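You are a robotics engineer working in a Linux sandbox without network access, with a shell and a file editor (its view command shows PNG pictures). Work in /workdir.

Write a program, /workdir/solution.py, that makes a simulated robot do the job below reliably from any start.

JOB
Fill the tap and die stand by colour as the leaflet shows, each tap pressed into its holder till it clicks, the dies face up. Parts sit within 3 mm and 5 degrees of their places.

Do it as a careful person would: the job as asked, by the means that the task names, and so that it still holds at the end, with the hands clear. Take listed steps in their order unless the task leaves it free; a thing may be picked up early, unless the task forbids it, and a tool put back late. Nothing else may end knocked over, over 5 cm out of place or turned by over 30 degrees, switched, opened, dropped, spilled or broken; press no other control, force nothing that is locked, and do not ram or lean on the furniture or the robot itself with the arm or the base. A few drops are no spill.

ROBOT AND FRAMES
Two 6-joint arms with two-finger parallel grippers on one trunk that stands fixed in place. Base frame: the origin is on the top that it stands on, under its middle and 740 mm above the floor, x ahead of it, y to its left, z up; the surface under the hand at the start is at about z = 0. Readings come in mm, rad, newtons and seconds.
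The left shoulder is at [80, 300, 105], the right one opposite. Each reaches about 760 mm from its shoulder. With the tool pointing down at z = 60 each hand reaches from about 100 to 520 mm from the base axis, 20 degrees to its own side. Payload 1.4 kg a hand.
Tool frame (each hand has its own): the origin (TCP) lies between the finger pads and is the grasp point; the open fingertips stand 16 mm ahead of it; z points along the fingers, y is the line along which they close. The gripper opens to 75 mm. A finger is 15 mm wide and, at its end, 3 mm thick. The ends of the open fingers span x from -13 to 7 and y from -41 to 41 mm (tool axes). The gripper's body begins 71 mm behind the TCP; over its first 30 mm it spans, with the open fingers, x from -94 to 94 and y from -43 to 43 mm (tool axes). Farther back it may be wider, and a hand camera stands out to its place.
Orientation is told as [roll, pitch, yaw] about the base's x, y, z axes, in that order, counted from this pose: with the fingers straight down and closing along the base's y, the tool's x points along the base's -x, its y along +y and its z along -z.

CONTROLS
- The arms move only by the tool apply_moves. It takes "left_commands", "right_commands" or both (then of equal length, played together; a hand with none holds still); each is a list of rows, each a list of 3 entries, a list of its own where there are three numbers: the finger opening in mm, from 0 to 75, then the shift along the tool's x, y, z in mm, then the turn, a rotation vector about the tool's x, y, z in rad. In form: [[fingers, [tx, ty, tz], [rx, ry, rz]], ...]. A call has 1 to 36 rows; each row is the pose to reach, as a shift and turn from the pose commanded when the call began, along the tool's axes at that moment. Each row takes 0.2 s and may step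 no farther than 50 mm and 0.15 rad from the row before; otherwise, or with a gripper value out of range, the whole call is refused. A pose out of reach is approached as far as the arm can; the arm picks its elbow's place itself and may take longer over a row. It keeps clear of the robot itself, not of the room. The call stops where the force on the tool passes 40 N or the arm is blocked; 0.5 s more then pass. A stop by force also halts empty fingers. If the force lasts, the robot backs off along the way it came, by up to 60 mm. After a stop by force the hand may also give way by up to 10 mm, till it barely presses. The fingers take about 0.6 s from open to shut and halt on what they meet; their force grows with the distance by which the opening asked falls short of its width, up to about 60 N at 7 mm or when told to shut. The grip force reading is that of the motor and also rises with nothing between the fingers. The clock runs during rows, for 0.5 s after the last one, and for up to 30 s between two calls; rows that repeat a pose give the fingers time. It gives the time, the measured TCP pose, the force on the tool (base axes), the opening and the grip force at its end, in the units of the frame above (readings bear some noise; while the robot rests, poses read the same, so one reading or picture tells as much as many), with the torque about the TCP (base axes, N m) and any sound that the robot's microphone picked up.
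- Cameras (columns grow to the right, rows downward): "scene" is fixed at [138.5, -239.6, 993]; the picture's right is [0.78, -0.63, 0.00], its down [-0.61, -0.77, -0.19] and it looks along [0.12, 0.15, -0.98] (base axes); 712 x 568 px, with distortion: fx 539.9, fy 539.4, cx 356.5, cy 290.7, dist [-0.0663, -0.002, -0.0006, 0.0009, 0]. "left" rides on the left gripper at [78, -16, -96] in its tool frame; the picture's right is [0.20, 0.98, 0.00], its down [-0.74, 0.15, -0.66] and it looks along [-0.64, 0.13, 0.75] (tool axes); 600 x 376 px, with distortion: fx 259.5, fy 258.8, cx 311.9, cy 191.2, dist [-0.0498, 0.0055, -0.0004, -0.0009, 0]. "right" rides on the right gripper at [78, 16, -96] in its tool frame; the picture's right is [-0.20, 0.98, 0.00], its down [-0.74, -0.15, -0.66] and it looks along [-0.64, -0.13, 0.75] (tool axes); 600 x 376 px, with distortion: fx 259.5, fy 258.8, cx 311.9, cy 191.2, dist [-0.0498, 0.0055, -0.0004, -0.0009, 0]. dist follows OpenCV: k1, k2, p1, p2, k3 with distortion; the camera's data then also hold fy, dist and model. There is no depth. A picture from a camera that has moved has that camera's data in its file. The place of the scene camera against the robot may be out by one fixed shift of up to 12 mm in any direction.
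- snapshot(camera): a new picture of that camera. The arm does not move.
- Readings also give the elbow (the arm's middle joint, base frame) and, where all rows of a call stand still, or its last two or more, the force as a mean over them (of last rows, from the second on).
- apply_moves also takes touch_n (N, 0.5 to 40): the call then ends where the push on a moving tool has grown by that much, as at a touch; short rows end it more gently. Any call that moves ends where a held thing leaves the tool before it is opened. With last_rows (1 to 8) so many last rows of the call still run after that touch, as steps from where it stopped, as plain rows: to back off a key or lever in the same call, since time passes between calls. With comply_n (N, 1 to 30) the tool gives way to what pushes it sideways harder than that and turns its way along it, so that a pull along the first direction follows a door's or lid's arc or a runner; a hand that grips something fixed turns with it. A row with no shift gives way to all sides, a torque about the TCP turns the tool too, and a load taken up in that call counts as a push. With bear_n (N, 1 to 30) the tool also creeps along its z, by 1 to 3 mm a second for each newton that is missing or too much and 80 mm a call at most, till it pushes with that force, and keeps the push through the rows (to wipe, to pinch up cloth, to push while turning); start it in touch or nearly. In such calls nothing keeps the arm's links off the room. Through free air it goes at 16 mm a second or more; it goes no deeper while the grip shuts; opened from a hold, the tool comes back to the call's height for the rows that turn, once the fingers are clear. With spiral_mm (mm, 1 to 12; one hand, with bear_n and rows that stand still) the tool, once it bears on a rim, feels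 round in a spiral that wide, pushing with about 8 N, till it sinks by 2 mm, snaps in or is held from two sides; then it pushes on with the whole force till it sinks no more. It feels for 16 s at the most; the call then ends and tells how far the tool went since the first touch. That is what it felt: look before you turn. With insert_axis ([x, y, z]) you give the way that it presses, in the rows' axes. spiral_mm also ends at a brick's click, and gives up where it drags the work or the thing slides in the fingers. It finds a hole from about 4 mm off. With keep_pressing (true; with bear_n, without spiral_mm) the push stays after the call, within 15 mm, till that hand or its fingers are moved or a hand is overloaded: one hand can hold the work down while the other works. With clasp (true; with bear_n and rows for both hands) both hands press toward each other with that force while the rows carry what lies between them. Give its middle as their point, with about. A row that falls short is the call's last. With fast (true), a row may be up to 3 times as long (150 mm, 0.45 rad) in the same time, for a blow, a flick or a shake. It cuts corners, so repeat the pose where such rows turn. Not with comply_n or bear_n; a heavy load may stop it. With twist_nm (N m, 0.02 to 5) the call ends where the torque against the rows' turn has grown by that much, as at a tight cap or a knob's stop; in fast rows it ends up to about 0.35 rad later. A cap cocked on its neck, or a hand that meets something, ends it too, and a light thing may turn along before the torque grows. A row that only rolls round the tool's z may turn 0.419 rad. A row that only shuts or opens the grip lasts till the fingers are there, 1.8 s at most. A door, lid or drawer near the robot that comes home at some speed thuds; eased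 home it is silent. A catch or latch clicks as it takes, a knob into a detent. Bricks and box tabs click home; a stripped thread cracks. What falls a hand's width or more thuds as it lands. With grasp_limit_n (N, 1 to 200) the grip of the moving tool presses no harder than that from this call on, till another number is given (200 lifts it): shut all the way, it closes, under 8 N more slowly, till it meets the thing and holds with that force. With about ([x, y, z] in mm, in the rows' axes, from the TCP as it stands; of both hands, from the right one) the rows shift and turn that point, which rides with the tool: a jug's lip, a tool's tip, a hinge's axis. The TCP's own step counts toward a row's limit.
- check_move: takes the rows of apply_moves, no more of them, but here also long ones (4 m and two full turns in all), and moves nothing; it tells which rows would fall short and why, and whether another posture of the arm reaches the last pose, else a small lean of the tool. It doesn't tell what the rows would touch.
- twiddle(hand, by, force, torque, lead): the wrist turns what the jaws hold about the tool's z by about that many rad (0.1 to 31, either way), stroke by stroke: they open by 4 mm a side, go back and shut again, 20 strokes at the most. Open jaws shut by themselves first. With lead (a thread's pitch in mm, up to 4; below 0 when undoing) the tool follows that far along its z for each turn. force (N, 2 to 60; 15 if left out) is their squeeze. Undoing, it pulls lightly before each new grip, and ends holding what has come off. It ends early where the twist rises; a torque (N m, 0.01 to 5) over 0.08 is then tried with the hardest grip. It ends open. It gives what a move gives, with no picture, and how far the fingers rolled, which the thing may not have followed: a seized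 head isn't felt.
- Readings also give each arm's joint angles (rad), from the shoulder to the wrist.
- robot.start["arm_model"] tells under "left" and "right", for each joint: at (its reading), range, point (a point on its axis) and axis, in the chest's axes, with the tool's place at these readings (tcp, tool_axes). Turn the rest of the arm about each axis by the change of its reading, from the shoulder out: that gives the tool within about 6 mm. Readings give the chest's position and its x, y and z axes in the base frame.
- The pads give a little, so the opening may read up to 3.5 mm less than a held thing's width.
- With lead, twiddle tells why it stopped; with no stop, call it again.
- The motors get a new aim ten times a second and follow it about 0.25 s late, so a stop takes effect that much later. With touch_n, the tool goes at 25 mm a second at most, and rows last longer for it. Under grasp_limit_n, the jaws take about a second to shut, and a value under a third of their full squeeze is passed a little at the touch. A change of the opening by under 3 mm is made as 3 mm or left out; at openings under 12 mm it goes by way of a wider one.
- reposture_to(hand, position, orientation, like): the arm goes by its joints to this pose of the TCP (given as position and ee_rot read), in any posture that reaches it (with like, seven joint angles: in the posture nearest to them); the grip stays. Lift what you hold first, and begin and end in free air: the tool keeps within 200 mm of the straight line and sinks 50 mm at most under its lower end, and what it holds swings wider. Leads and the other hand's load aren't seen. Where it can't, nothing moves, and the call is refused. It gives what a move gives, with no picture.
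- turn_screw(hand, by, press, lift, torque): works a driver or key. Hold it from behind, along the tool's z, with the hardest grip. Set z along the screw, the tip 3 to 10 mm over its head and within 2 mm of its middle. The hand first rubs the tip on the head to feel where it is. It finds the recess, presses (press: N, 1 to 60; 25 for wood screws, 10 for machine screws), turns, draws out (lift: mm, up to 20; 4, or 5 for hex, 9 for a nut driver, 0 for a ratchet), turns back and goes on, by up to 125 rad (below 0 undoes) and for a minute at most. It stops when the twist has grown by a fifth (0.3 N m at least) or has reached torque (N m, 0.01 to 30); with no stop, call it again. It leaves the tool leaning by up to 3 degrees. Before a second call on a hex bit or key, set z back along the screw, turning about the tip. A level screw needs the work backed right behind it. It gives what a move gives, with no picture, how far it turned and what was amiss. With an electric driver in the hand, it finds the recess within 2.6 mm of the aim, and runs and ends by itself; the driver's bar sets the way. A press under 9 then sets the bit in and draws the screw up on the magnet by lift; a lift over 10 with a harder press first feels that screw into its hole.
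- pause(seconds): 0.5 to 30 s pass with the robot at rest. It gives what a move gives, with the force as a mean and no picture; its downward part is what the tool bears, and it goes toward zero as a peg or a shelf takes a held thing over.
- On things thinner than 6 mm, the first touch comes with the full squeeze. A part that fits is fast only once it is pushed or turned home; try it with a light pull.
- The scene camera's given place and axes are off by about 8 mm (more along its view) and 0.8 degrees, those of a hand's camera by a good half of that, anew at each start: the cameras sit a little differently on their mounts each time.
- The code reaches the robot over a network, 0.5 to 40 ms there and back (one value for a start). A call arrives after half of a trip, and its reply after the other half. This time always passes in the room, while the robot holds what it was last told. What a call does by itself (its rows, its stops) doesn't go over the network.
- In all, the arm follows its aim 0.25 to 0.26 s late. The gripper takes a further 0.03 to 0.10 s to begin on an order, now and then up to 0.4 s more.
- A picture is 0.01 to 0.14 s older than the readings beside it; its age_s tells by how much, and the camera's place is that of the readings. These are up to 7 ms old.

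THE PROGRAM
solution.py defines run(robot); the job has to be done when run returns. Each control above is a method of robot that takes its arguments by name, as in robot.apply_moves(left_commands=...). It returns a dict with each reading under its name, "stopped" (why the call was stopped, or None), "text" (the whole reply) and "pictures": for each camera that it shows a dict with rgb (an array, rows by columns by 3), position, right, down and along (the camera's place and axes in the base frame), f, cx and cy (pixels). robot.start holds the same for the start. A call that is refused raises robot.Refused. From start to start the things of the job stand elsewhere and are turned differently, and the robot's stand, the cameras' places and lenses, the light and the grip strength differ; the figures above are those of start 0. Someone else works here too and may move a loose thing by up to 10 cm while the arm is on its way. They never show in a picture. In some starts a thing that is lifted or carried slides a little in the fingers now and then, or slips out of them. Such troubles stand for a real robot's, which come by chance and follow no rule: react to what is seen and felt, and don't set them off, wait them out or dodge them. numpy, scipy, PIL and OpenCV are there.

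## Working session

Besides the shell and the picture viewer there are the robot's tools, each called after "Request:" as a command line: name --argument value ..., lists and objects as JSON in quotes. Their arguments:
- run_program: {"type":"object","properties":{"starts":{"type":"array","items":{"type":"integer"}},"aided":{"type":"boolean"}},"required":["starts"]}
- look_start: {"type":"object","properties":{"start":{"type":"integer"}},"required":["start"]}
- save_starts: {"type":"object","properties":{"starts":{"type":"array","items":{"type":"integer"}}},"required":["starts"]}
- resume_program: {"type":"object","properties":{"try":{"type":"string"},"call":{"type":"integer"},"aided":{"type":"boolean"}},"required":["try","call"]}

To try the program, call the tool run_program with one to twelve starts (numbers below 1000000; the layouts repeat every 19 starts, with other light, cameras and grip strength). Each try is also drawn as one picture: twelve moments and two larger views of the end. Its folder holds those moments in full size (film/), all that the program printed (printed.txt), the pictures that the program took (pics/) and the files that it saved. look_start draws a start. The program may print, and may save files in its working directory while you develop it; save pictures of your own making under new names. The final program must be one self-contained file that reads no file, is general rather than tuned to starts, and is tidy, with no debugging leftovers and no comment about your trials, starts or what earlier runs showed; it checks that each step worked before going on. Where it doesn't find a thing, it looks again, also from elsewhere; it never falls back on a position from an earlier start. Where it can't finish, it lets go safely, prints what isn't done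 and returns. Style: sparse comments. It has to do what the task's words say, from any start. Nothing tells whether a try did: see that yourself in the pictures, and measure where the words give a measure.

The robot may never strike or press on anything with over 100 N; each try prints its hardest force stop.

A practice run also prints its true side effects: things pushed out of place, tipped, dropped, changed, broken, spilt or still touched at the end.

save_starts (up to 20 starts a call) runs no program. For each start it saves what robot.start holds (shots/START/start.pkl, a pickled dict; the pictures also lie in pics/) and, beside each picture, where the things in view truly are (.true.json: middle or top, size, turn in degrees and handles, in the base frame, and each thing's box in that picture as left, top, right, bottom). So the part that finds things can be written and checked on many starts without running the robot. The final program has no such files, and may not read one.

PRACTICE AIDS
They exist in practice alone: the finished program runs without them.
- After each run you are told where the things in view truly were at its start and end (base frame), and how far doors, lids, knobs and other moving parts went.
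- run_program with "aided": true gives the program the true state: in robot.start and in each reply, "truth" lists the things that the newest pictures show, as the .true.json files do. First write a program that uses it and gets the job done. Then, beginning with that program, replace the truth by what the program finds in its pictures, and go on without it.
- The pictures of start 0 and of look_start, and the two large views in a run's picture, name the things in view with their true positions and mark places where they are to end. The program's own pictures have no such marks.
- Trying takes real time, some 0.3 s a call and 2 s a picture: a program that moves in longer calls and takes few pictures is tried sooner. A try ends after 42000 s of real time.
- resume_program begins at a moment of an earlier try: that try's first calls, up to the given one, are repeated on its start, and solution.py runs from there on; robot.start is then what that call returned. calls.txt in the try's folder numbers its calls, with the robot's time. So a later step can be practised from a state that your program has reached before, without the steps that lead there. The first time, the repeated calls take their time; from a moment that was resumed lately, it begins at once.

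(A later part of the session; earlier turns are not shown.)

```bash
cd /workdir && wc -l src/*.py && cat src/e_bench.py
```

```text
   191 src/a_geom.py
   514 src/b_vision.py
   358 src/c_arm.py
    66 src/d_space.py
   294 src/e_bench.py
   258 src/f_plan.py
   520 src/g_job.py
  2201 total


# ---------------------------------------------------------------- what is where

class Bench:
    """The robot's knowledge of the bench, kept up from its pictures."""
    RACK_HALF, RACK_HEIGHT, PITCH = np.array([125.0, 24.0]), 27.0, 65.0
    # Look-out poses about an arm's base: inward heading, radius, height, turn, tilt, finger opening.
    LOOKOUTS = ((0, 280, 170, 0, 15, 75), (5, 200, 170, -50, 5, 55), (10, 150, 155, 0, -3, 75), (30, 240, 190, 0, 20, 30),
                (55, 190, 170, 50, 4, 75), (55, 270, 195, 0, 20, 10), (45, 320, 185, -50, 20, 45), (15, 300, 180, 50, 15, 75),
                (15, 200, 190, 0, 10, 75))

    def __init__(self, robot):
        self.robot, self.scene, self.ground = robot, Camera(), Ground()
        self.arms = [Arm(robot, side) for side in ("right", "left")]
        self.shapes = [kind(colour) for kind in (Die, Holder, Tap) for colour in range(4)]
        self.things, self.last_seen, self.sightings, self.stand, self.rack = {}, {}, [], None, None

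    def picture(self, arm=None):
        name = arm.side if arm else "scene"
        view = View(self.robot.snapshot(camera=name)["pictures"][name])
        view.source, view.state, view.gap = (arm, (arm.q, arm.way), arm.gap) if arm else (self.scene, view.T, None)
        view.arms = [(other, other.posture, other.gap) for other in self.arms if other is not arm]
        return self.aimed(view)

    def aimed(self, view):
        """Gives a picture its camera's present estimate, and masks the robot in it."""
        view.T = view.source.camera(view.state)
        view.open[:] = 1
        if view.source is not self.scene:
            view.source.mask(view, view.gap)
        for arm, q, gap in view.arms:
            centres, radii = arm.balls(q[None], gap)
            balls = list(zip(centres[0], radii)) + [(p, r) for a, b, r in arm.bones(q[None]) for p in np.linspace(a[0], b[0], 8)]
            for p, r in balls:
                if (p - view.eye) @ view.T[:3, 2] > 0.6 * np.linalg.norm(p - view.eye):
                    cv2.circle(view.open, view.project(p).round().astype(int).tolist(), int(r * view.scale(p)), 0, -1)
        return view

    def others(self, shape):
        return [(s, t.T) for s, t in self.things.items() if s is not shape]

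    def forget(self, shape):
        self.last_seen[shape] = self.things.pop(shape).T[:3, 3]

    def match(self, view, shape, T, reach, spread=(0.005, 0.005, 0.005, 5, 5, 3), others=None):
        """Fits a shape to a picture within reach of the pose T."""
        others = self.others(shape) if others is None else others
        d = T[:3, 3] - view.eye
        if isinstance(shape, Part):
            if d @ view.T[:3, 2] < 0.5 * norm(d):
                return Fit(view, shape, T, spread, reaches=())
            if upright(T) and (isinstance(shape, Tap) or self.on_stand(T[:3, 3])):
                others = others + [(Plinth, flat(*T[:2, 3]))]
        if reach:
            step = np.clip(1.6 / view.scale(T[:3, 3]), reach / 20, reach / 2)
            T = best_shift(view, shape, T, disc(reach, step), others)
        back = np.kron(np.eye(2), T[:3, :3].T)
        return Fit(view, shape, T, back @ np.diag(np.square(spread)) @ back.T, others, (4, 3, 2))

    def leeway(self, shape, T):
        """How far a resting part's pose may differ from T, as turns about and shifts along the base's axes."""
        if lying(T):
            return 0.06, 0.06, 0.12, 4, 4, 2
        if self.on_stand(T[:3, 3]):
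            return 0.04, 0.04, 0.005, 4, 4, 2.5
        return 0.005, 0.005, 0.005, 4, 4, 0.6 if isinstance(shape, Tap) else 2

    @staticmethod
    def sure(fit):
        enough = {Stand: 60, Die: 24, Holder: 26, Tap: 15}[type(fit.shape)] * (0.4 if fit.support > 0.85 else 1)
        return fit.support > 0.5 and fit.count > enough

    def sight_stand(self, view, reach, others=()):
        fit = self.match(view, self.stand.shape, self.stand.T, reach, [0.02] * 3 + [6] * 3, self.others(None) + list(others))
        if self.sure(fit):
            self.sightings.append(Sighting(self.stand, fit))
            return fit

    def look(self, arm, held=None):
        """Takes a picture with a hand's camera, and learns from all that it shows."""
        view = self.picture(arm)
        carried = [(held[0], arm.T @ held[1])] if held else []
        self.sightings = [s for s in self.sightings if s.source is not arm or np.abs(s.state[0] - arm.q).max() > 0.07]
        self.sight_stand(view, 6, carried)
        for shape, thing in self.things.items():
            if view.scale(thing.T[:3, 3]) > 0.9 and not self.on_stand(thing.T[:3, 3]) and thing.T[2, 2] > 0.99:
                fit = self.match(view, shape, thing.T, 7, others=self.others(shape) + carried)
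                if self.sure(fit):
                    self.sightings.append(Sighting(thing, fit))
        adjust(self.sightings, 1)
        self.ground.carve(self.aimed(view))
        return view

    def merit(self, views, shape, T, reach):
        """How strongly the pictures speak for a part at T, and where they put it."""
        total, weights, sum_p = 0.0, 1e-6, T[:3, 3] * 1e-6
        for view in views:
            size = view.scale(T[:3, 3])
            if size < 0.42 or not view.sees(view.project(at(T, UP * shape.height / 2))):
                continue
            fit = self.match(view, shape, T, reach)
            weight = fit.shown * min(size, 1.2)
            total += weight * np.clip(fit.support - 0.45, -0.1, 1)
            if self.sure(fit):
                weights, sum_p = weights + weight ** 2, sum_p + weight ** 2 * fit.T[:3, 3]
        return total, shifted(T, (sum_p / weights - T[:3, 3]) * (1, 1, 0))

    def refine(self, views, shape, T):
        """One pose from several pictures, each of which may be a little out."""
        for reach in (8, 3, 0):
            H, g = np.diag(1 / np.square([0.25] * 3 + [10] * 3)), np.zeros(6)
            for view in views:
                fit = self.match(view, shape, T, reach, [0.07] * 3 + [4] * 3)
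                if fit.support > 0.35:
                    info = np.linalg.inv(np.linalg.inv(fit.info + np.eye(6) * 1e-4) + np.diag(np.square([0.015] * 3 + [1.2] * 3)))
                    D = inv(T) @ fit.T
                    H, g = H + info, g + info @ np.r_[rotvec(D[:3, :3]), D[:3, 3]]
            T = nudged(T, np.linalg.solve(H, g))
        return T

    def rested(self, shape, T):
        """The pose near T in which a part rests on a flat top or in a seat; T itself where it leans on something."""
        mark, ends = at(T, UP * shape.mark), [UP * 0, UP * shape.height]
        levels = (Stand.height, shape.place[2]) if self.on_stand(mark) else (0, shape.rest)
        poses = [flat(*mark[:2], z) for z in levels]
        poses += [shape.laid(*mark[:2], levels[0], np.arctan2(T[1, 2], T[0, 2]), sag) for sag in shape.sags]
        misses = [norm(at(P, ends) - at(T, ends)).max() for P in poses]
        alone = self.room(mark[None], shape)[0] > shape.height - shape.mark + 5
        return poses[np.argmin(misses)] if min(misses) < (12 if alone else 4) else shifted(T, UP * max(-shape.lowest(T), 0))

    def hunt(self, views, shape, allowed):
        """Poses in which a fallen part may be: at each unexplained patch of its material, the attitude that shows best."""
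        kind, height, *size = shape.spot
        turned = [pose(R, -R[:, 2] * (height - shape.rest)) for R in attitudes(shape.turn_step)]
        levels, shifts = np.arange(5, 85, 5), disc(0.3 * shape.slim + 1.6, 0.15 * shape.slim + 0.75)
        levels = levels[levels + max(map(shape.lowest, turned)) > -5]
        known = [at(self.stand.T, rectangle(self.stand.shape.label(shape.colour), 11, 27, 0, 2, 2)[:, :3])]
        known += [at(T, np.vstack([(r + 3) * spokes(12)[0] + UP * z for z in (z0 - 2, z1 + 2)]))
                  for other, T in self.others(shape) if kind in (other.colour, STEEL) for r, z0, z1 in other.solids]
        masked = [view.without(known) for view in views]
        score = np.array([sum(np.maximum(patches(view, kind, z, *size), 0) for view in masked) * (1 - z / 800) for z in levels])
        places, score = FIELD + UP * levels[score.argmax(0)][..., None], score.max(0)
        for p in peaks(score, places, 8, (score > 0.2) & allowed):
            poses = [shifted(T, p) for T in turned if shape.lowest(T) + p[2] > -10]
            near = sorted((view for view in views if view.sees(view.project(p))), key=lambda view: -view.scale(p))[:3]
            if near:
                T = max(poses, key=lambda T: sum(scan(view, shape, T, shifts).max() * shape.likeness(view, T) for view in near))
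                yield self.rested(shape, self.refine(near, shape, T))

    def standing(self, views, shape, allowed):
        """Places, with their merits, where a part may stand on the bench or in the rack."""
        guesses, tried = [], []
        for view in views:
            for p in spots(view, *shape.spot, allowed=allowed):
                fit = self.match(view, shape, flat(p[0], p[1], shape.rest), 12)
                if fit.support > 0.4:
                    guesses.append((fit.count, flat(*fit.T[:2, 3], shape.rest)))
        for _, T in sorted(guesses, key=lambda g: -g[0]):
            if len(tried) < 5 and all(norm(T[:3, 3] - t[:3, 3]) > 12 for _, t in tried):
                tried.append(self.merit(views, shape, T, 8))
        return tried

    def discover(self, views, shape):
        merit, T = max(self.standing(views, shape, self.ground.near_bare(FIELD)), key=lambda t: t[0], default=(0, None))
        if merit > 0.15:
            self.things[shape] = Thing(shape, T)

    def locate(self, views, shape, near=None):
        """The merit and pose of the best sign of a part, however it lies."""
        allowed = self.ground.near_bare(FIELD, 25) & (True if near is None else norm((FIELD - near)[..., :2]) < 70)
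        tried = self.standing(views, shape, allowed)
        for T in self.hunt(views, shape, allowed):
            tried.append((0.85 * self.merit(views, shape, T, 3)[0] * np.mean([shape.likeness(view, T) for view in views]), T))
        say("  locate", [(round(float(m), 2), at(T, UP * shape.height / 2).round(), round(angle(T[:3, 2], UP))) for m, T in sorted(tried, key=lambda t: -t[0])[:3]])  #D
        return max(tried, key=lambda t: t[0], default=(0, None))

    def find_rack(self, views, taps):
        """Finds the white rack round any tap that was found, then looks for the others in its holes."""
        seeds = [self.things[tap].T[:2, 3] for tap in taps if tap in self.things]
        yaws = np.radians(range(0, 360, 2))
        poses = [flat(*p, 0, yaw) @ flat(x * self.PITCH, 0) for p in seeds for x in (0.5, 1.5) for yaw in yaws]
        if not poses:
            return
        poses += [self.rack] * (self.rack is not None)
        top = np.array([(x, y, self.RACK_HEIGHT) for x in range(-117, 118, 13) for y in (-17, 17)])
        beside = np.vstack([top * (1, 1.9, 1), [(x, y, self.RACK_HEIGHT) for x in (-136, 136) for y in range(-16, 17, 4)]])
        score = np.zeros(len(poses))
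        for points, weight in ((top, 1), (beside, -0.7)):
            P = np.array([at(T, points) for T in poses])
            for view in views:
                uv = view.project(P)
                score += weight * ((view.kind_at(STEEL, uv) - 0.5) * view.sees(uv)).mean(1)
        if self.rack is not None and score[-1] > score.max() - 0.15 * len(views):
            return
        self.rack = poses[score.argmax()]
        holes = [self.rack @ flat(x * self.PITCH, 0, Tap.rest) for x in (-1.5, -0.5, 0.5, 1.5)]
        for tap in taps:
            if tap not in self.things or min(norm((self.things[tap].T - T)[:2, 3]) for T in holes) > 10:
                self.things.pop(tap, None)
                merit, T = max((self.merit(views, tap, flat(*T[:3, 3]), 8) for T in holes), key=lambda m: m[0])
                if merit > 0.15:
                    self.things[tap] = Thing(tap, T)

    def calibrate(self, views, reach):
        self.sightings = []
        for view in views:
            self.aimed(view)
            if not self.sight_stand(view, min(reach, 25)) and view.first:
                self.sightings.append(Sighting(self.stand, view.first))
            wide = view.source is not self.scene and view.source is not self.arms[0]
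            for thing in self.things.values():
                if view.scale(thing.T[:3, 3]) > 0.42:
                    fit = self.match(view, thing.shape, thing.T, reach if wide else min(reach, 10))
                    if self.sure(fit):
                        self.sightings.append(Sighting(thing, fit))
        adjust(self.sightings)
        for view in views:
            self.aimed(view)

    def chart(self, views):
        self.ground = Ground()
        for view in views:
            self.ground.carve(view)

    def explain(self):
        """Takes what is known by its shape, and the room that the arms themselves take up, out of the height map."""
        if self.rack is not None:
            self.ground.explain(self.rack, self.RACK_HALF, 16)
        self.ground.explain(self.stand.T, Stand.half, 12)
        self.ground.explain(self.stand.T, Stand.half + (-45, 30), 10, 10)
        self.ground.explain(flat(-30, 20), (50, 420), 10, 60)
        for arm in self.arms:
            self.ground.explain(flat(*arm.chain.base), (40, 100), 10, 10)
            self.ground.explain(flat(*arm.chain.base), 0, 125, 10)
            for lookout in self.LOOKOUTS:
                self.ground.explain(flat(*arm.lookout(*lookout[:5])[:2, 3]), 0, 110, lookout[2] - 30)
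        for shape, thing in self.things.items():
            for z in np.linspace(0, shape.height, 5):
                self.ground.explain(flat(*at(thing.T, UP * z)[:2]), 0, shape.radius + 12)

    def home(self, shape):
        """Where a part belongs."""
        return flat(*at(self.stand.T, shape.place))

    def on_stand(self, p):
        return (np.abs(at(inv(self.stand.T), p)[:2]) < Stand.half).all()

    def room(self, P, shape):
        """How far some points are from stand, rack and the other parts."""
        room = box_distance(P, self.stand.T, Stand.half, Stand.height)
        if self.rack is not None:
            room = np.minimum(room, box_distance(P, self.rack, self.RACK_HALF, self.RACK_HEIGHT))
        for other, T in self.others(shape):
            room = np.minimum(room, part_distance(P, other, T))
        return room

    def survey(self):
        """Looks round from above both bases, learns the cameras' errors, and finds stand and parts."""
        views, self.rack = [], None
        for arm in self.arms[::-1]:
            for i, lookout in enumerate(self.LOOKOUTS):
                arm.opening = lookout[5]
                arm.run([arm.chain.ik(arm.lookout(*lookout[:5]))])
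                views += [self.picture(source) for source in [arm] + [None] * (i in (2, 5, 8))]
        for arm in self.arms:
            arm.fit_mount([(view, view.gap) for view in views if view.source is arm])
        stand = Stand()
        for view in views:
            fit = find_stand(self.aimed(view), stand)
            view.first = fit if fit and self.sure(fit) else None
        fits = [view.first for view in views if view.first]
        if not fits:
            return False
        middle = min(fits, key=lambda f: sum(np.linalg.norm(f.T[:3, 3] - g.T[:3, 3]) for g in fits)).T
        self.stand = Thing(stand, flat(*middle[:2, 3], 0, np.arctan2(middle[1, 0], middle[0, 0])))
        adjust([Sighting(self.stand, fit) for fit in fits if np.linalg.norm(fit.T[:3, 3] - middle[:3, 3]) < 90])
        self.calibrate(views, 12)
        trusted = [view for view in views if view.source is not self.arms[1]]
        self.chart(trusted)
        for shape in self.shapes:
            self.discover(trusted[::2], shape)
        self.calibrate(views, 35)
        self.calibrate(views, 10)
        self.chart(views)
        for shape in self.shapes:
            self.things.pop(shape, None)
            self.discover(views, shape)
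        self.find_rack(views, self.shapes[8:])
        self.calibrate(views, 6)
        self.chart(views)
        self.explain()
        self.views = views  #D
        return True
```

```bash
cd /workdir && cat src/g_job.py
```

```text
# ---------------------------------------------------------------- the job

class Job:
    # Aims at a seat, ahead of and beside the camera's view, to be tried in turn.
    OFFSETS = ((0, 0), (0, 0), (-1.5, 0), (1.5, 0), (0, 1.5), (0, -1.5), (-3, 0), (3, 0))

    def __init__(self, robot):
        self.bench = Bench(robot)
        self.planner = Planner(self.bench)
        self.arm = self.held = self.witness = None
        self.done, self.clicked, self.troubles, self.aims = set(), set(), {}, dict.fromkeys(self.bench.shapes, 0)

    def other(self, arm):
        return self.bench.arms[arm is self.bench.arms[0]]

    def travel(self, arm, T):
        goal = arm.chain.ik(T)
        corners = None if goal is None else self.planner.route(arm, goal, arm.gap, self.held if arm is self.arm else None)
        if corners is None:
            raise Snag("no clear way")
        arm.run(corners)

    def park(self, arm):
        if norm(arm.parking[:3, 3] - arm.T[:3, 3]) > 30:
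            with contextlib.suppress(Snag):
                self.travel(arm, arm.parking)

    def visit(self, arm, poses):
        """Takes an empty hand to the first of some poses that it can get to."""
        for T in itertools.islice(poses, 3):
            corners = self.planner.route(arm, arm.chain.ik(T), 75)
            if corners is not None:
                arm.opening = 75
                arm.run(corners)
                return True
        return False

    # ------------------------------------------------------------ seeing

    def spot(self, arm, shape, reach):
        """The fit of a part round its known place in a new picture; the place follows it."""
        bench = self.bench
        view, T = bench.look(arm), bench.things[shape].T
        fit = bench.match(view, shape, T, reach, bench.leeway(shape, T))
        say("  spot", round(fit.support, 2), round(fit.count), fit.T[:3, 3] - T[:3, 3])  #D
        show(view, [(shape, fit.T)], "spot")  #D
        if bench.sure(fit) and norm(fit.T[:2, 3] - T[:2, 3]) > 5:
            bench.things[shape] = Thing(shape, shifted(fit.T, UP * (T[2, 3] - fit.T[2, 3])))
        return fit

    def glance(self, point, turns=(0, 20, -20, 45, -45), distances=(270, 330), far_arm=False):
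        """A picture of a point from above, as a list that is empty where no hand gets to see it."""
        for arm in sorted(self.bench.arms, key=lambda arm: norm(point[:2] - arm.chain.base))[far_arm:]:
            self.park(self.other(arm))
            if self.visit(arm, self.planner.vantages(arm, point, (65, 55, 75, 45), distances, turns)):
                return [self.bench.look(arm)]
        return []

    def search(self, shape):
        """Looks for a part round the place where it was last, then over the whole bench; any sign of it gets a closer look."""
        bench, views, checked = self.bench, [], []
        near = bench.last_seen.get(shape, bench.stand.T[:3, 3]) * (1, 1, 0)
        grid = np.mgrid[90:600:160, -600:450:170, 0:1].reshape(3, -1).T.astype(float)
        points = sorted(grid[bench.ground.near_bare(grid)], key=lambda p: norm(p - near))
        for i, (point, far_arm) in enumerate([(near, False), (near, True)] + [(p, far) for far in (False, True) for p in points]):
            new = self.glance(point, far_arm=far_arm) + ([bench.picture()] if i % 4 == 1 else [])
            views = (views + new)[-3:]
            merit, T = bench.locate(views, shape) if new else (0, None)
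            if merit > 0.12 and sum(norm(T[:2, 3] - p) < 15 for p in checked) < 2:
                mark = at(T, UP * shape.mark)
                sides = (40, 25, 55, 10), (-40, -25, -55, -10), (0, 12, -12)
                close = [view for turns in sides for view in self.glance(mark, turns, (200, 250, 310))]
                checked.append(T[:2, 3])
                merit, T = bench.locate(close, shape, mark) if close else (0, None)
                if merit > 0.2:
                    self.note(shape, bench.rested(shape, bench.refine(close, shape, T)), close + views)
                    return True
        return False

    def note(self, shape, T, views):
        """Takes in where a lost part is: it may be in its place after all, or have moved along with the rack."""
        bench = self.bench
        say("  found", at(T, UP * shape.height / 2), round(angle(T[:3, 2], UP)))  #D
        truth(shape)  #D
        for view in views[:3]: show(view, [(shape, T)], "found")  #D
        bench.things[shape] = thing = Thing(shape, T)
        if upright(T) and norm((T - bench.home(shape))[:3, 3]) < 2.5 and (shape in self.clicked or not isinstance(shape, Tap)):
            self.verify(views[0].source, shape)
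        elif upright(T) and isinstance(shape, Tap) and not bench.on_stand(T[:3, 3]):
            loose = [tap for tap in bench.shapes[8:] if tap in bench.things and not bench.on_stand(bench.things[tap].T[:3, 3])]
            bench.find_rack(views, loose)
        bench.things.setdefault(shape, thing)

    def in_hand(self, view):
        """The held part's pose; it can only shift and turn in the plane of the pads."""
        arm, (shape, held) = self.arm, self.held
        G = arm.T @ pose(None, PAD)

        def fit(T, shift, turn):
            S = np.kron(np.eye(2), T[:3, :3].T) @ rigid_sensitivity(G, T[:3, 3])
            # A holder's black stub is left out, as it merges with the hole behind it.
            sleeve = [(Plinth, T @ flat(0, 0, -8))] * isinstance(shape, Holder)
            return Fit(view, shape, T, S @ np.diag(np.square([0.01, turn, 0.01, shift, 0.5, shift])) @ S.T, sleeve, (4, 3, 2))

        best = stayed = fit(arm.T @ held, 0.8, 0.012)
        if stayed.support < 0.87:
            # A tap's turn hardly shows from here; it is left to the other hand's camera.
            turns, spread = ((0,), 0.025) if isinstance(shape, Tap) else ((0, 0.12, -0.12, 0.25, -0.25, 0.4, -0.4), 0.08)
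            turned = (G @ pose(rot([0, turn, 0])) @ inv(G) @ arm.T @ held for turn in turns)
            shifts = disc(12, 1.0)[:, [0, 2, 1]] @ G[:3, :3].T
            slid = max((fit(best_shift(view, shape, T, shifts), 3, spread) for T in turned), key=lambda f: f.count * f.support)
            gain = 1.0 if slid.support > max(0.8, stayed.support + 0.08) else 1.15 if slid.support > 0.68 else 1.7
            if slid.count > gain * stayed.count + 3 and self.bench.sure(slid):
                best = slid
        D = inv(arm.T) @ best.T  #D
        say("  in hand" if best is stayed else "  SLID", round(best.support, 2), round(best.count), D[:3, 3] - held[:3, 3], rotvec(D[:3, :3] @ held[:3, :3].T) * 1e3)  #D
        if best is not stayed:
            self.held = shape, inv(arm.T) @ best.T
        return inv(arm.T) @ best.T if self.bench.sure(best) else held

    def sight_seat(self):
        """From one picture: the middle of the seat's rim, and the held part's pose."""
        bench, arm, shape = self.bench, self.arm, self.held[0]
        view = bench.look(arm, self.held)
        held = self.in_hand(view)
        carried = [(shape, arm.T @ held)]
        fit = bench.match(view, bench.stand.shape, bench.stand.T, 0, [0.005] * 3 + [2, 2, 1.5], bench.others(None) + carried)
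        stand = fit.T if fit.support > 0.6 and fit.count > 15 else bench.stand.T
        rim = at(stand, shape.place + UP * shape.depth)
        items = [(bench.stand.shape, stand)]  #D
        say("  stand", round(fit.support, 2), round(fit.count), rim - at(bench.stand.T, shape.place + UP * shape.depth))  #D
        if isinstance(shape, Tap):
            holder = bench.shapes[4 + shape.colour]
            seat = stand @ flat(*holder.place)
            fit = bench.match(view, holder, seat, 0, (0.01, 0.01, 0.01, 0.8, 0.8, 0.4), bench.others(holder) + carried)
            say("  holder", round(fit.support, 2), round(fit.count), at(fit.T, UP * holder.height) - rim)  #D
            seat = fit.T if bench.sure(fit) else seat
            items.append((holder, seat))  #D
            rim = at(seat, UP * holder.height)
            if self.witness:
                held = self.second_sight(holder, seat, held, view.eye)
        show(view, [(shape, arm.T @ held)] + items, "seat")  #D
        compare(shape, arm.T @ held, rim)  #D
        return rim, held

    def second_sight(self, holder, seat, held, eye):
        """The other hand's camera tells what the carrying hand's cannot: how far away the tap is from it, and how it leans."""
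        bench, shape, T = self.bench, self.held[0], self.arm.T @ held
        view = bench.picture(self.witness)
        fit = bench.match(view, holder, seat, 6, (0.003, 0.003, 0.003, 3, 3, 2), bench.others(holder) + [(shape, T)])
        say("  witness holder", round(fit.support, 2), round(fit.count), fit.T[:3, 3] - seat[:3, 3])  #D
        if fit.support < 0.45 or fit.count < 15:
            return held
        view.T = shifted(view.T, seat[:3, 3] - fit.T[:3, 3])
        ring, others = UP * shape.ring, bench.others(shape)
        ray, across = unit(at(T, ring) - eye), self.arm.T[:3, 1]

        def turned(turn):
            start = pose(rot(across * turn), at(T, ring)) @ shifted(T, -at(T, ring))
            axes = start[:3, :3].T @ np.c_[ray, across]
            S = np.c_[np.r_[0, 0, 0, 3 * axes[:, 0]], 0.02 * np.r_[axes[:, 1], cross(ring, axes[:, 1])]]
            start = best_shift(view, shape, start, np.linspace(-9, 9, 19)[:, None] * ray, others)
            fit = Fit(view, shape, start, S @ S.T + np.diag(np.square([0.002] * 3 + [0.1, 0.1, 0.6])), others, (3, 2, 2))
            return fit.support - 0.06 * bool(turn) - 0.1 * abs(turn), fit

        fit = max(map(turned, [0] + [s * turn for turn in np.arange(0.08, 0.4, 0.04) for s in (1, -1)]), key=lambda f: f[0])[1]
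        say("  witness tap", round(fit.support, 2), round(fit.count), fit.T[:3, 3] - T[:3, 3], round(angle(fit.T[:3, 2], T[:3, 2]), 1))  #D
        show(view, [(shape, fit.T), (holder, seat)], "witness")  #D
        if fit.support < 0.5 or fit.count < 10:
            return held
        shift = ray * ((at(fit.T, ring) - at(T, ring)) @ ray)
        self.held = shape, inv(self.arm.T) @ shifted(fit.T, at(T, ring) + shift - at(fit.T, ring))
        return self.held[1]

    def seated(self, view, shape):
        """Whether a picture shows a part in its place; None where it cannot tell."""
        bench = self.bench
        fit = bench.match(view, bench.stand.shape, bench.stand.T, 0, [0.005] * 3 + [2, 2, 1.5])
        home = (fit.T if fit.support > 0.6 and fit.count > 15 else bench.stand.T) @ flat(*shape.place)
        lean = 0.05 if isinstance(shape, Die) else 0.015
        fit = bench.match(view, shape, home, 3, (lean, lean, 0.005, 1.5, 1.5, 1.5))
        aside, tilt = norm(cross(fit.T[:3, 3] - home[:3, 3], unit(view.eye - home[:3, 3]))), angle(fit.T[:3, 2], home[:3, 2])
        say("  seated?", shape.name, round(fit.support, 2), round(fit.count), round(fit.shown, 2), round(aside, 1), round(tilt, 1))  #D
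        show(view, [(shape, fit.T)], "seated")  #D
        if fit.shown < 0.3:
            return None
        return bool(fit.support > 0.45 and aside < (3 if isinstance(shape, Tap) else 2.2) and tilt < 3.2)

    def verify(self, arm, shape):
        """Whether a part sits in its place; a doubtful picture is outvoted by two others."""
        votes = [self.seated(self.bench.look(arm), shape)]
        for turns in ((0, 20, -20), (45, -45, 30, -30, 0)):
            if votes == [True] or votes.count(False) == 2:
                break
            middle = at(self.bench.home(shape), UP * shape.height / 2)
            if self.visit(arm, self.planner.vantages(arm, middle, (45, 55, 38), (180, 220, 270), turns)):
                votes.append(self.seated(self.bench.look(arm), shape))
        if votes.count(True) > votes.count(False):
            self.done.add(shape)
            self.bench.things[shape] = Thing(shape, self.bench.home(shape))
        else:
            self.done.discard(shape)
            self.bench.forget(shape)

    def inspect(self):
        """Looks the filled stand over, and goes close to any part that does not show in its place."""
        bench, unseen = self.bench, set(self.done)
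        arm = min(bench.arms, key=lambda arm: norm(bench.stand.T[:2, 3] - arm.chain.base))
        self.park(self.other(arm))
        for y in (70, -70):
            if self.visit(arm, self.planner.vantages(arm, at(bench.stand.T, (20, y, 40)), (42, 50, 58), (230, 270, 310))):
                view = bench.look(arm)
                unseen = {shape for shape in unseen if not self.seated(view, shape)}
        for shape in sorted(unseen, key=bench.shapes.index):
            self.verify(arm, shape)

    # ------------------------------------------------------------ handling

    def pick(self, shape, move):
        bench, arm = self.bench, move.arm
        self.park(self.other(arm))
        arm.opening = opening(shape, move.held)
        try:
            self.travel(arm, backed(move.grasp, Planner.APPROACH))
        except Snag:
            self.planner.failed.append(move.grasp)
            raise
        fit = self.spot(arm, shape, 20)
        if not bench.sure(fit):
            bench.forget(shape)
            self.planner.failed.append(move.grasp)
        if not bench.sure(fit) or norm((move.grasp @ move.held - fit.T)[:2, 3]) > 8:
            raise Snag("the part is not where it was")
        try:
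            T = self.close_on(shape, move, fit.T)
        except Snag:
            self.planner.failed.append(move.grasp)
            self.withdraw(arm, shape, move.held)
            raise
        # The fingers have centred the part and set it square.
        held = inv(arm.T) @ T
        point, free = (UP * shape.height / 2, (0, 1, 0)) if endwise(held) else (at(inv(held), PAD) * UP, (1, 0, 1))
        R = turn_onto(held[:3, 2], held[:3, 2] * free) @ held[:3, :3]
        self.arm, self.held = arm, (shape, pose(R, at(held, point) * (1, 0, 1) - R @ point))
        bench.forget(shape)
        view = bench.look(arm, self.held)
        self.held = shape, self.in_hand(view)
        show(view, [(shape, arm.T @ self.held[1])], "gripped")  #D
        arm.load, arm.clicked = (shape.weight, at(self.held[1], UP * shape.height / 2)), False
        arm.doubt = np.maximum(arm.doubt, 0.4)
        arm.slide(shifted(arm.T, UP * self.planner.lift(shape, T)), 8)

    def close_on(self, shape, move, T):
        """Brings the fingers round a part by sight and shuts them; gives the part's pose as last seen."""
        arm, planned = move.arm, move.grasp @ move.held

        def grasp():
            R = turn_onto(planned[:3, 2], T[:3, 2]) if lying(T) else np.eye(3)
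            return shape.grasp(T, rot(UP * rotvec(R)[2]) @ move.grasp[:3, :3])

        for turn, back in enumerate((14, 0, 0, 0)):
            if turn < 2:
                arm.slide(backed(grasp(), back))
            if not back:
                arm.settle(PAD, at(grasp(), PAD), 1.6, 1.3)
            fit = self.spot(arm, shape, 6)
            if fit.support < 0.2 < fit.shown:
                self.bench.forget(shape)
                raise Snag("the part is not where it was")
            T = fit.T if self.bench.sure(fit) else T
            miss = at(grasp(), PAD) - at(arm.T, PAD)
            say("  at grasp", miss)  #D
            if not back and norm(miss[:2]) < 2.6 + 0.4 * turn and abs(miss[2]) < 1.6 + 0.4 * turn:
                break
        else:
            raise Snag("the fingers do not get round the part")
        if lying(T) and at(grasp(), PAD)[2] < 10:
            arm.dip(PAD, at(grasp(), PAD)[2] - 3)
        arm.grip(0)
        say("  gap", arm.gap, arm.reply[arm.side + "_gripper_force"])  #D
        if not -4.5 - 2 * (shape.radius - shape.slim) * lying(T) < arm.gap - shape.span(move.held) < 2:
            raise Snag("the grasp missed")
        return T

    def withdraw(self, arm, shape, held):
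        arm.follow([arm.q], free=False)
        arm.grip(opening(shape, held))
        arm.doubt = np.maximum(arm.doubt, 0.4)
        arm.slide(backed(arm.T, Planner.APPROACH))

    def put(self, target):
        """Carries the held part to a target and lets go; tells whether it should now be in its place."""
        bench, arm, shape, home = self.bench, self.arm, self.held[0], False

        def placing():
            cost, G = self.planner.placing(arm, *self.held, target)
            if not np.isfinite(cost):
                raise Snag("no way to set the part down")
            return G

        self.travel(arm, shifted(placing(), UP * self.planner.lift(shape, target)))
        if bench.on_stand(target[:3, 3]):
            try:
                home = self.insert()
            except Snag:
                home = isinstance(shape, Tap) and arm.clicked
                if not home:
                    raise
        else:
            held = self.held[1]
            self.in_hand(bench.look(arm, self.held))
            if self.held[1] is not held:
                self.travel(arm, shifted(placing(), UP * Planner.HOVER))
            foot = self.held[1][:3, 3]
            arm.slide(shifted(arm.T, target[:3, 3] + 6 * UP - at(arm.T, foot)))
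            for z in (2, 6):
                arm.dip(foot, target[2, 3] - z)
            target = shifted(target, (at(arm.T, foot) - target[:3, 3]) * (1, 1, 0))
        held, self.held, arm.load = self.held[1], None, None
        self.clicked = self.clicked | {shape} if arm.clicked else self.clicked - {shape}
        bench.things[shape] = Thing(shape, target)
        self.withdraw(arm, shape, held)
        return home

    def levelled(self, held, p):
        """The tool's pose, turned as little as need be, that holds the part upright with its foot at p."""
        R = turn_onto(self.arm.T[:3, :3] @ held[:3, 2], UP) @ self.arm.T[:3, :3]
        return pose(R, p - R @ held[:3, 3])

    def align(self, offset):
        """Brings the part's foot just over its seat, by sight."""
        arm = self.arm
        for turn in range(6):
            rim, held = self.sight_seat()
            foot = held[:3, 3]
            along = arm.descent(foot)
            goal = rim + offset + 4.5 * along
            miss, tilt = goal - at(arm.T, foot), angle((arm.T @ held)[:3, 2], UP)
            aside = norm(miss - along * miss[2])
            say("  miss", miss - along * miss[2], miss[2], "tilt", round(tilt, 1))  #D
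            if tilt > 6:
                raise Snag("the part has turned in the fingers")
            if aside < 0.6 + 0.2 * turn and abs(miss[2]) < 3.5 and tilt < 2.5:
                return rim, held
            if norm(miss) > 6 or tilt > 2:
                arm.slide(self.levelled(held, goal + UP))
            arm.settle(foot, goal, 0.5, 2.5, along)
        raise Snag("the part cannot be brought over its seat")

    def call_witness(self):
        """Brings the other hand's camera to see the held tap from the side."""
        other, own = self.other(self.arm), unit((self.arm.T @ self.arm.mount)[:2, 2])
        poses = self.planner.vantages(other, self.bench.home(self.held[0])[:3, 3] + UP * 45, (38, 48, 30), (250, 300, 370, 450))
        if self.visit(other, (T for T in poses if abs(unit((T @ other.mount)[:2, 2]) @ own) < 0.8)):
            self.witness = other

    def dismiss_witness(self):
        self.witness = None
        self.park(self.other(self.arm))

    def insert(self):
        """Sets the held part into its seat; tells whether it is home, which a tap held aslant is not yet."""
        arm, shape = self.arm, self.held[0]
        ahead = unit((arm.T @ arm.mount)[:3, 2] * (1, 1, 0))
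        for attempt in range(len(self.OFFSETS)):
            if isinstance(shape, Tap) and not self.witness:
                self.call_witness()
            forward, sideways = self.OFFSETS[self.aims[shape] % len(self.OFFSETS)]
            self.aims[shape] += 1
            rim, held = self.align((forward * ahead + sideways * cross(UP, ahead)) * (0.6 if isinstance(shape, Die) else 1))
            foot = held[:3, 3]
            if isinstance(shape, Die):
                if self.nest(rim, held, attempt >= 2):
                    return True
            elif self.enter(rim, foot) and self.sink(rim, held):
                if isinstance(shape, Holder) or held[2, 2] > -0.8:
                    return isinstance(shape, Holder) or arm.clicked
                if self.click(foot):
                    return True
            arm.follow([arm.q], free=False)
            arm.slide(shifted(arm.T, UP * (rim[2] + 7 - at(arm.T, foot)[2])))
        raise Snag("the part does not go in")

    def nest(self, rim, held, anyway):
        """Lowers a die till it is felt to be in its pocket; where the fingertips would hide that, only till it touches."""
        arm, foot = self.arm, held[:3, 3]
        room = at(arm.T, PAD)[2] - toe(np.arctan2(-held[0, 2], -held[2, 2])) - at(arm.T, foot)[2]
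        for z in (-5, -9, -12):
            arm.dip(foot, rim[2] + z)
            off = at(arm.T, foot) - rim
            say("  lower", z, off, room)  #D
            if off[2] < 1 and (anyway or room < 3.2) or z < -5 and off[2] < -2.2:
                return True
            if norm(off[:2]) > 3.5:
                break
        return False

    def enter(self, rim, foot):
        """Lowers a holder or tap, and tells whether it went past the rim."""
        arm = self.arm
        for z in (-5, -9, -12):
            arm.dip(foot, rim[2] + z)
            say("  lower", z, at(arm.T, foot) - rim)  #D
            if z < -5 and at(arm.T, foot)[2] < rim[2] - 4.5:
                return True
        arm.press(foot, 0, 7)
        say("  nudge", at(arm.T, foot) - rim)  #D
        return at(arm.T, foot)[2] < rim[2] - 5.5

    def sink(self, rim, held):
        """Leads a holder or tap down its hole, and tells whether it got deep enough."""
        arm, foot = self.arm, held[:3, 3]
        self.dismiss_witness()
        for depth in (12, 19, 24, 24):
            arm.slide(self.levelled(held, rim - UP * depth), 4, free=False)
            say("  sink", depth, at(arm.T, foot) - rim, arm.reply[arm.side + "_force"], arm.clicked)  #D
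            if depth > 20 and at(arm.T, foot)[2] < rim[2] - 16:
                return True
        return arm.clicked

    def click(self, point):
        """Presses ever harder until the tap is heard to click."""
        arm, force = self.arm, 0
        while force < 36 and not arm.clicked:
            arm.press(point, force, max(force + 4.4, 10))
            force = max(force + 4.4, 10)
            say("  press", force, at(arm.T, point), arm.reply[arm.side + "_force"], arm.clicked)  #D
        if force:
            arm.press(point, force, 0)
        self.in_hand(self.bench.picture(arm))  #D
        return arm.clicked

    # ------------------------------------------------------------ the order of work

    def recover(self):
        """Notes a part that has slipped out, or lifts a held one out of contact."""
        arm = self.arm
        if self.held and arm.gap < 3:
            self.bench.last_seen[self.held[0]] = at(arm.T, self.held[1][:3, 3])
            self.held = self.witness = arm.load = None
        elif self.held:
            self.dismiss_witness()
            with contextlib.suppress(Snag):
                arm.slide(shifted(arm.T, UP * np.clip(70 - at(arm.T, self.held[1][:3, 3])[2], 0, 25)), 8)

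    def abandon(self):
        """Lowers the held part straight down and lets go of it."""
        arm, (shape, held) = self.arm, self.held
        with contextlib.suppress(Snag):
            T = arm.T @ held
            arm.slide(shifted(arm.T, UP * min(Stand.height * self.bench.on_stand(T[:3, 3]) - shape.lowest(T), 0)), 6, free=False)
        self.bench.last_seen[shape] = at(arm.T, held[:3, 3])
        self.held = self.witness = arm.load = None
        with contextlib.suppress(Snag):
            self.withdraw(arm, shape, held)

    def fill(self, shape, dearest):
        """Brings one part to its place in as many moves as it takes, unless the next move costs too much."""
        bench, move, target, snags = self.bench, None, None, 0
        for attempt in itertools.count():
            try:
                if not self.held:
                    if shape not in bench.things and not self.search(shape) or shape in self.done or attempt > 12:
                        return
                    bench.explain()
                    move = self.planner.choose(shape)
                    if move.cost >= dearest:
                        return
                    say(shape.name, move.arm.side, describe(move.grasp), round(move.cost, 1), move.target[:3, 3])  #D
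                    target, snags = move.target, 0
                    self.pick(shape, move)
                elif snags > 2:
                    target = self.planner.spare(self.arm, *self.held) if snags < 5 else None
                if target is None:
                    self.planner.failed.append(move.grasp)
                    self.abandon()
                elif self.put(target):
                    truth(shape)  #D
                    self.verify(self.arm, shape)
            except Snag as snag:
                say("SNAG", snag)  #D
                truth(shape)  #D
                snags, self.troubles[shape] = snags + 1, f" ({snag})"
                self.recover()

    def work(self):
        bench = self.bench
        if not any(bench.survey() for _ in range(2)):
            return
        dies, holders, taps = bench.shapes[:4], bench.shapes[4:8], bench.shapes[8:]
        for _ in range(2):
            # Awkward parts wait till their neighbours of the same step are out of the way.
            for shapes, dearest in itertools.product((dies, holders, taps), (12, np.inf)):
                for shape in shapes:
                    if shape not in self.done and (shape not in taps or holders[shape.colour] in self.done):
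                        save_state(self)  #D
                        self.fill(shape, dearest)
            self.inspect()
            if len(self.done) == len(bench.shapes):
                return

    def finish(self):
        """Lets go of anything still held, and takes both hands clear."""
        if self.held:
            self.abandon()
        for arm in self.bench.arms * 2 if self.bench.stand else ():
            self.park(arm)
        left = [shape.name + self.troubles.get(shape, "") for shape in self.bench.shapes if shape not in self.done]
        print("Not done: " + ", ".join(left) if left else "All dies, holders and taps are in place.")


def run(robot):
    job = Job(robot)
    try:
        with contextlib.suppress(Snag):
            job.work()
    finally:
        job.finish()
```

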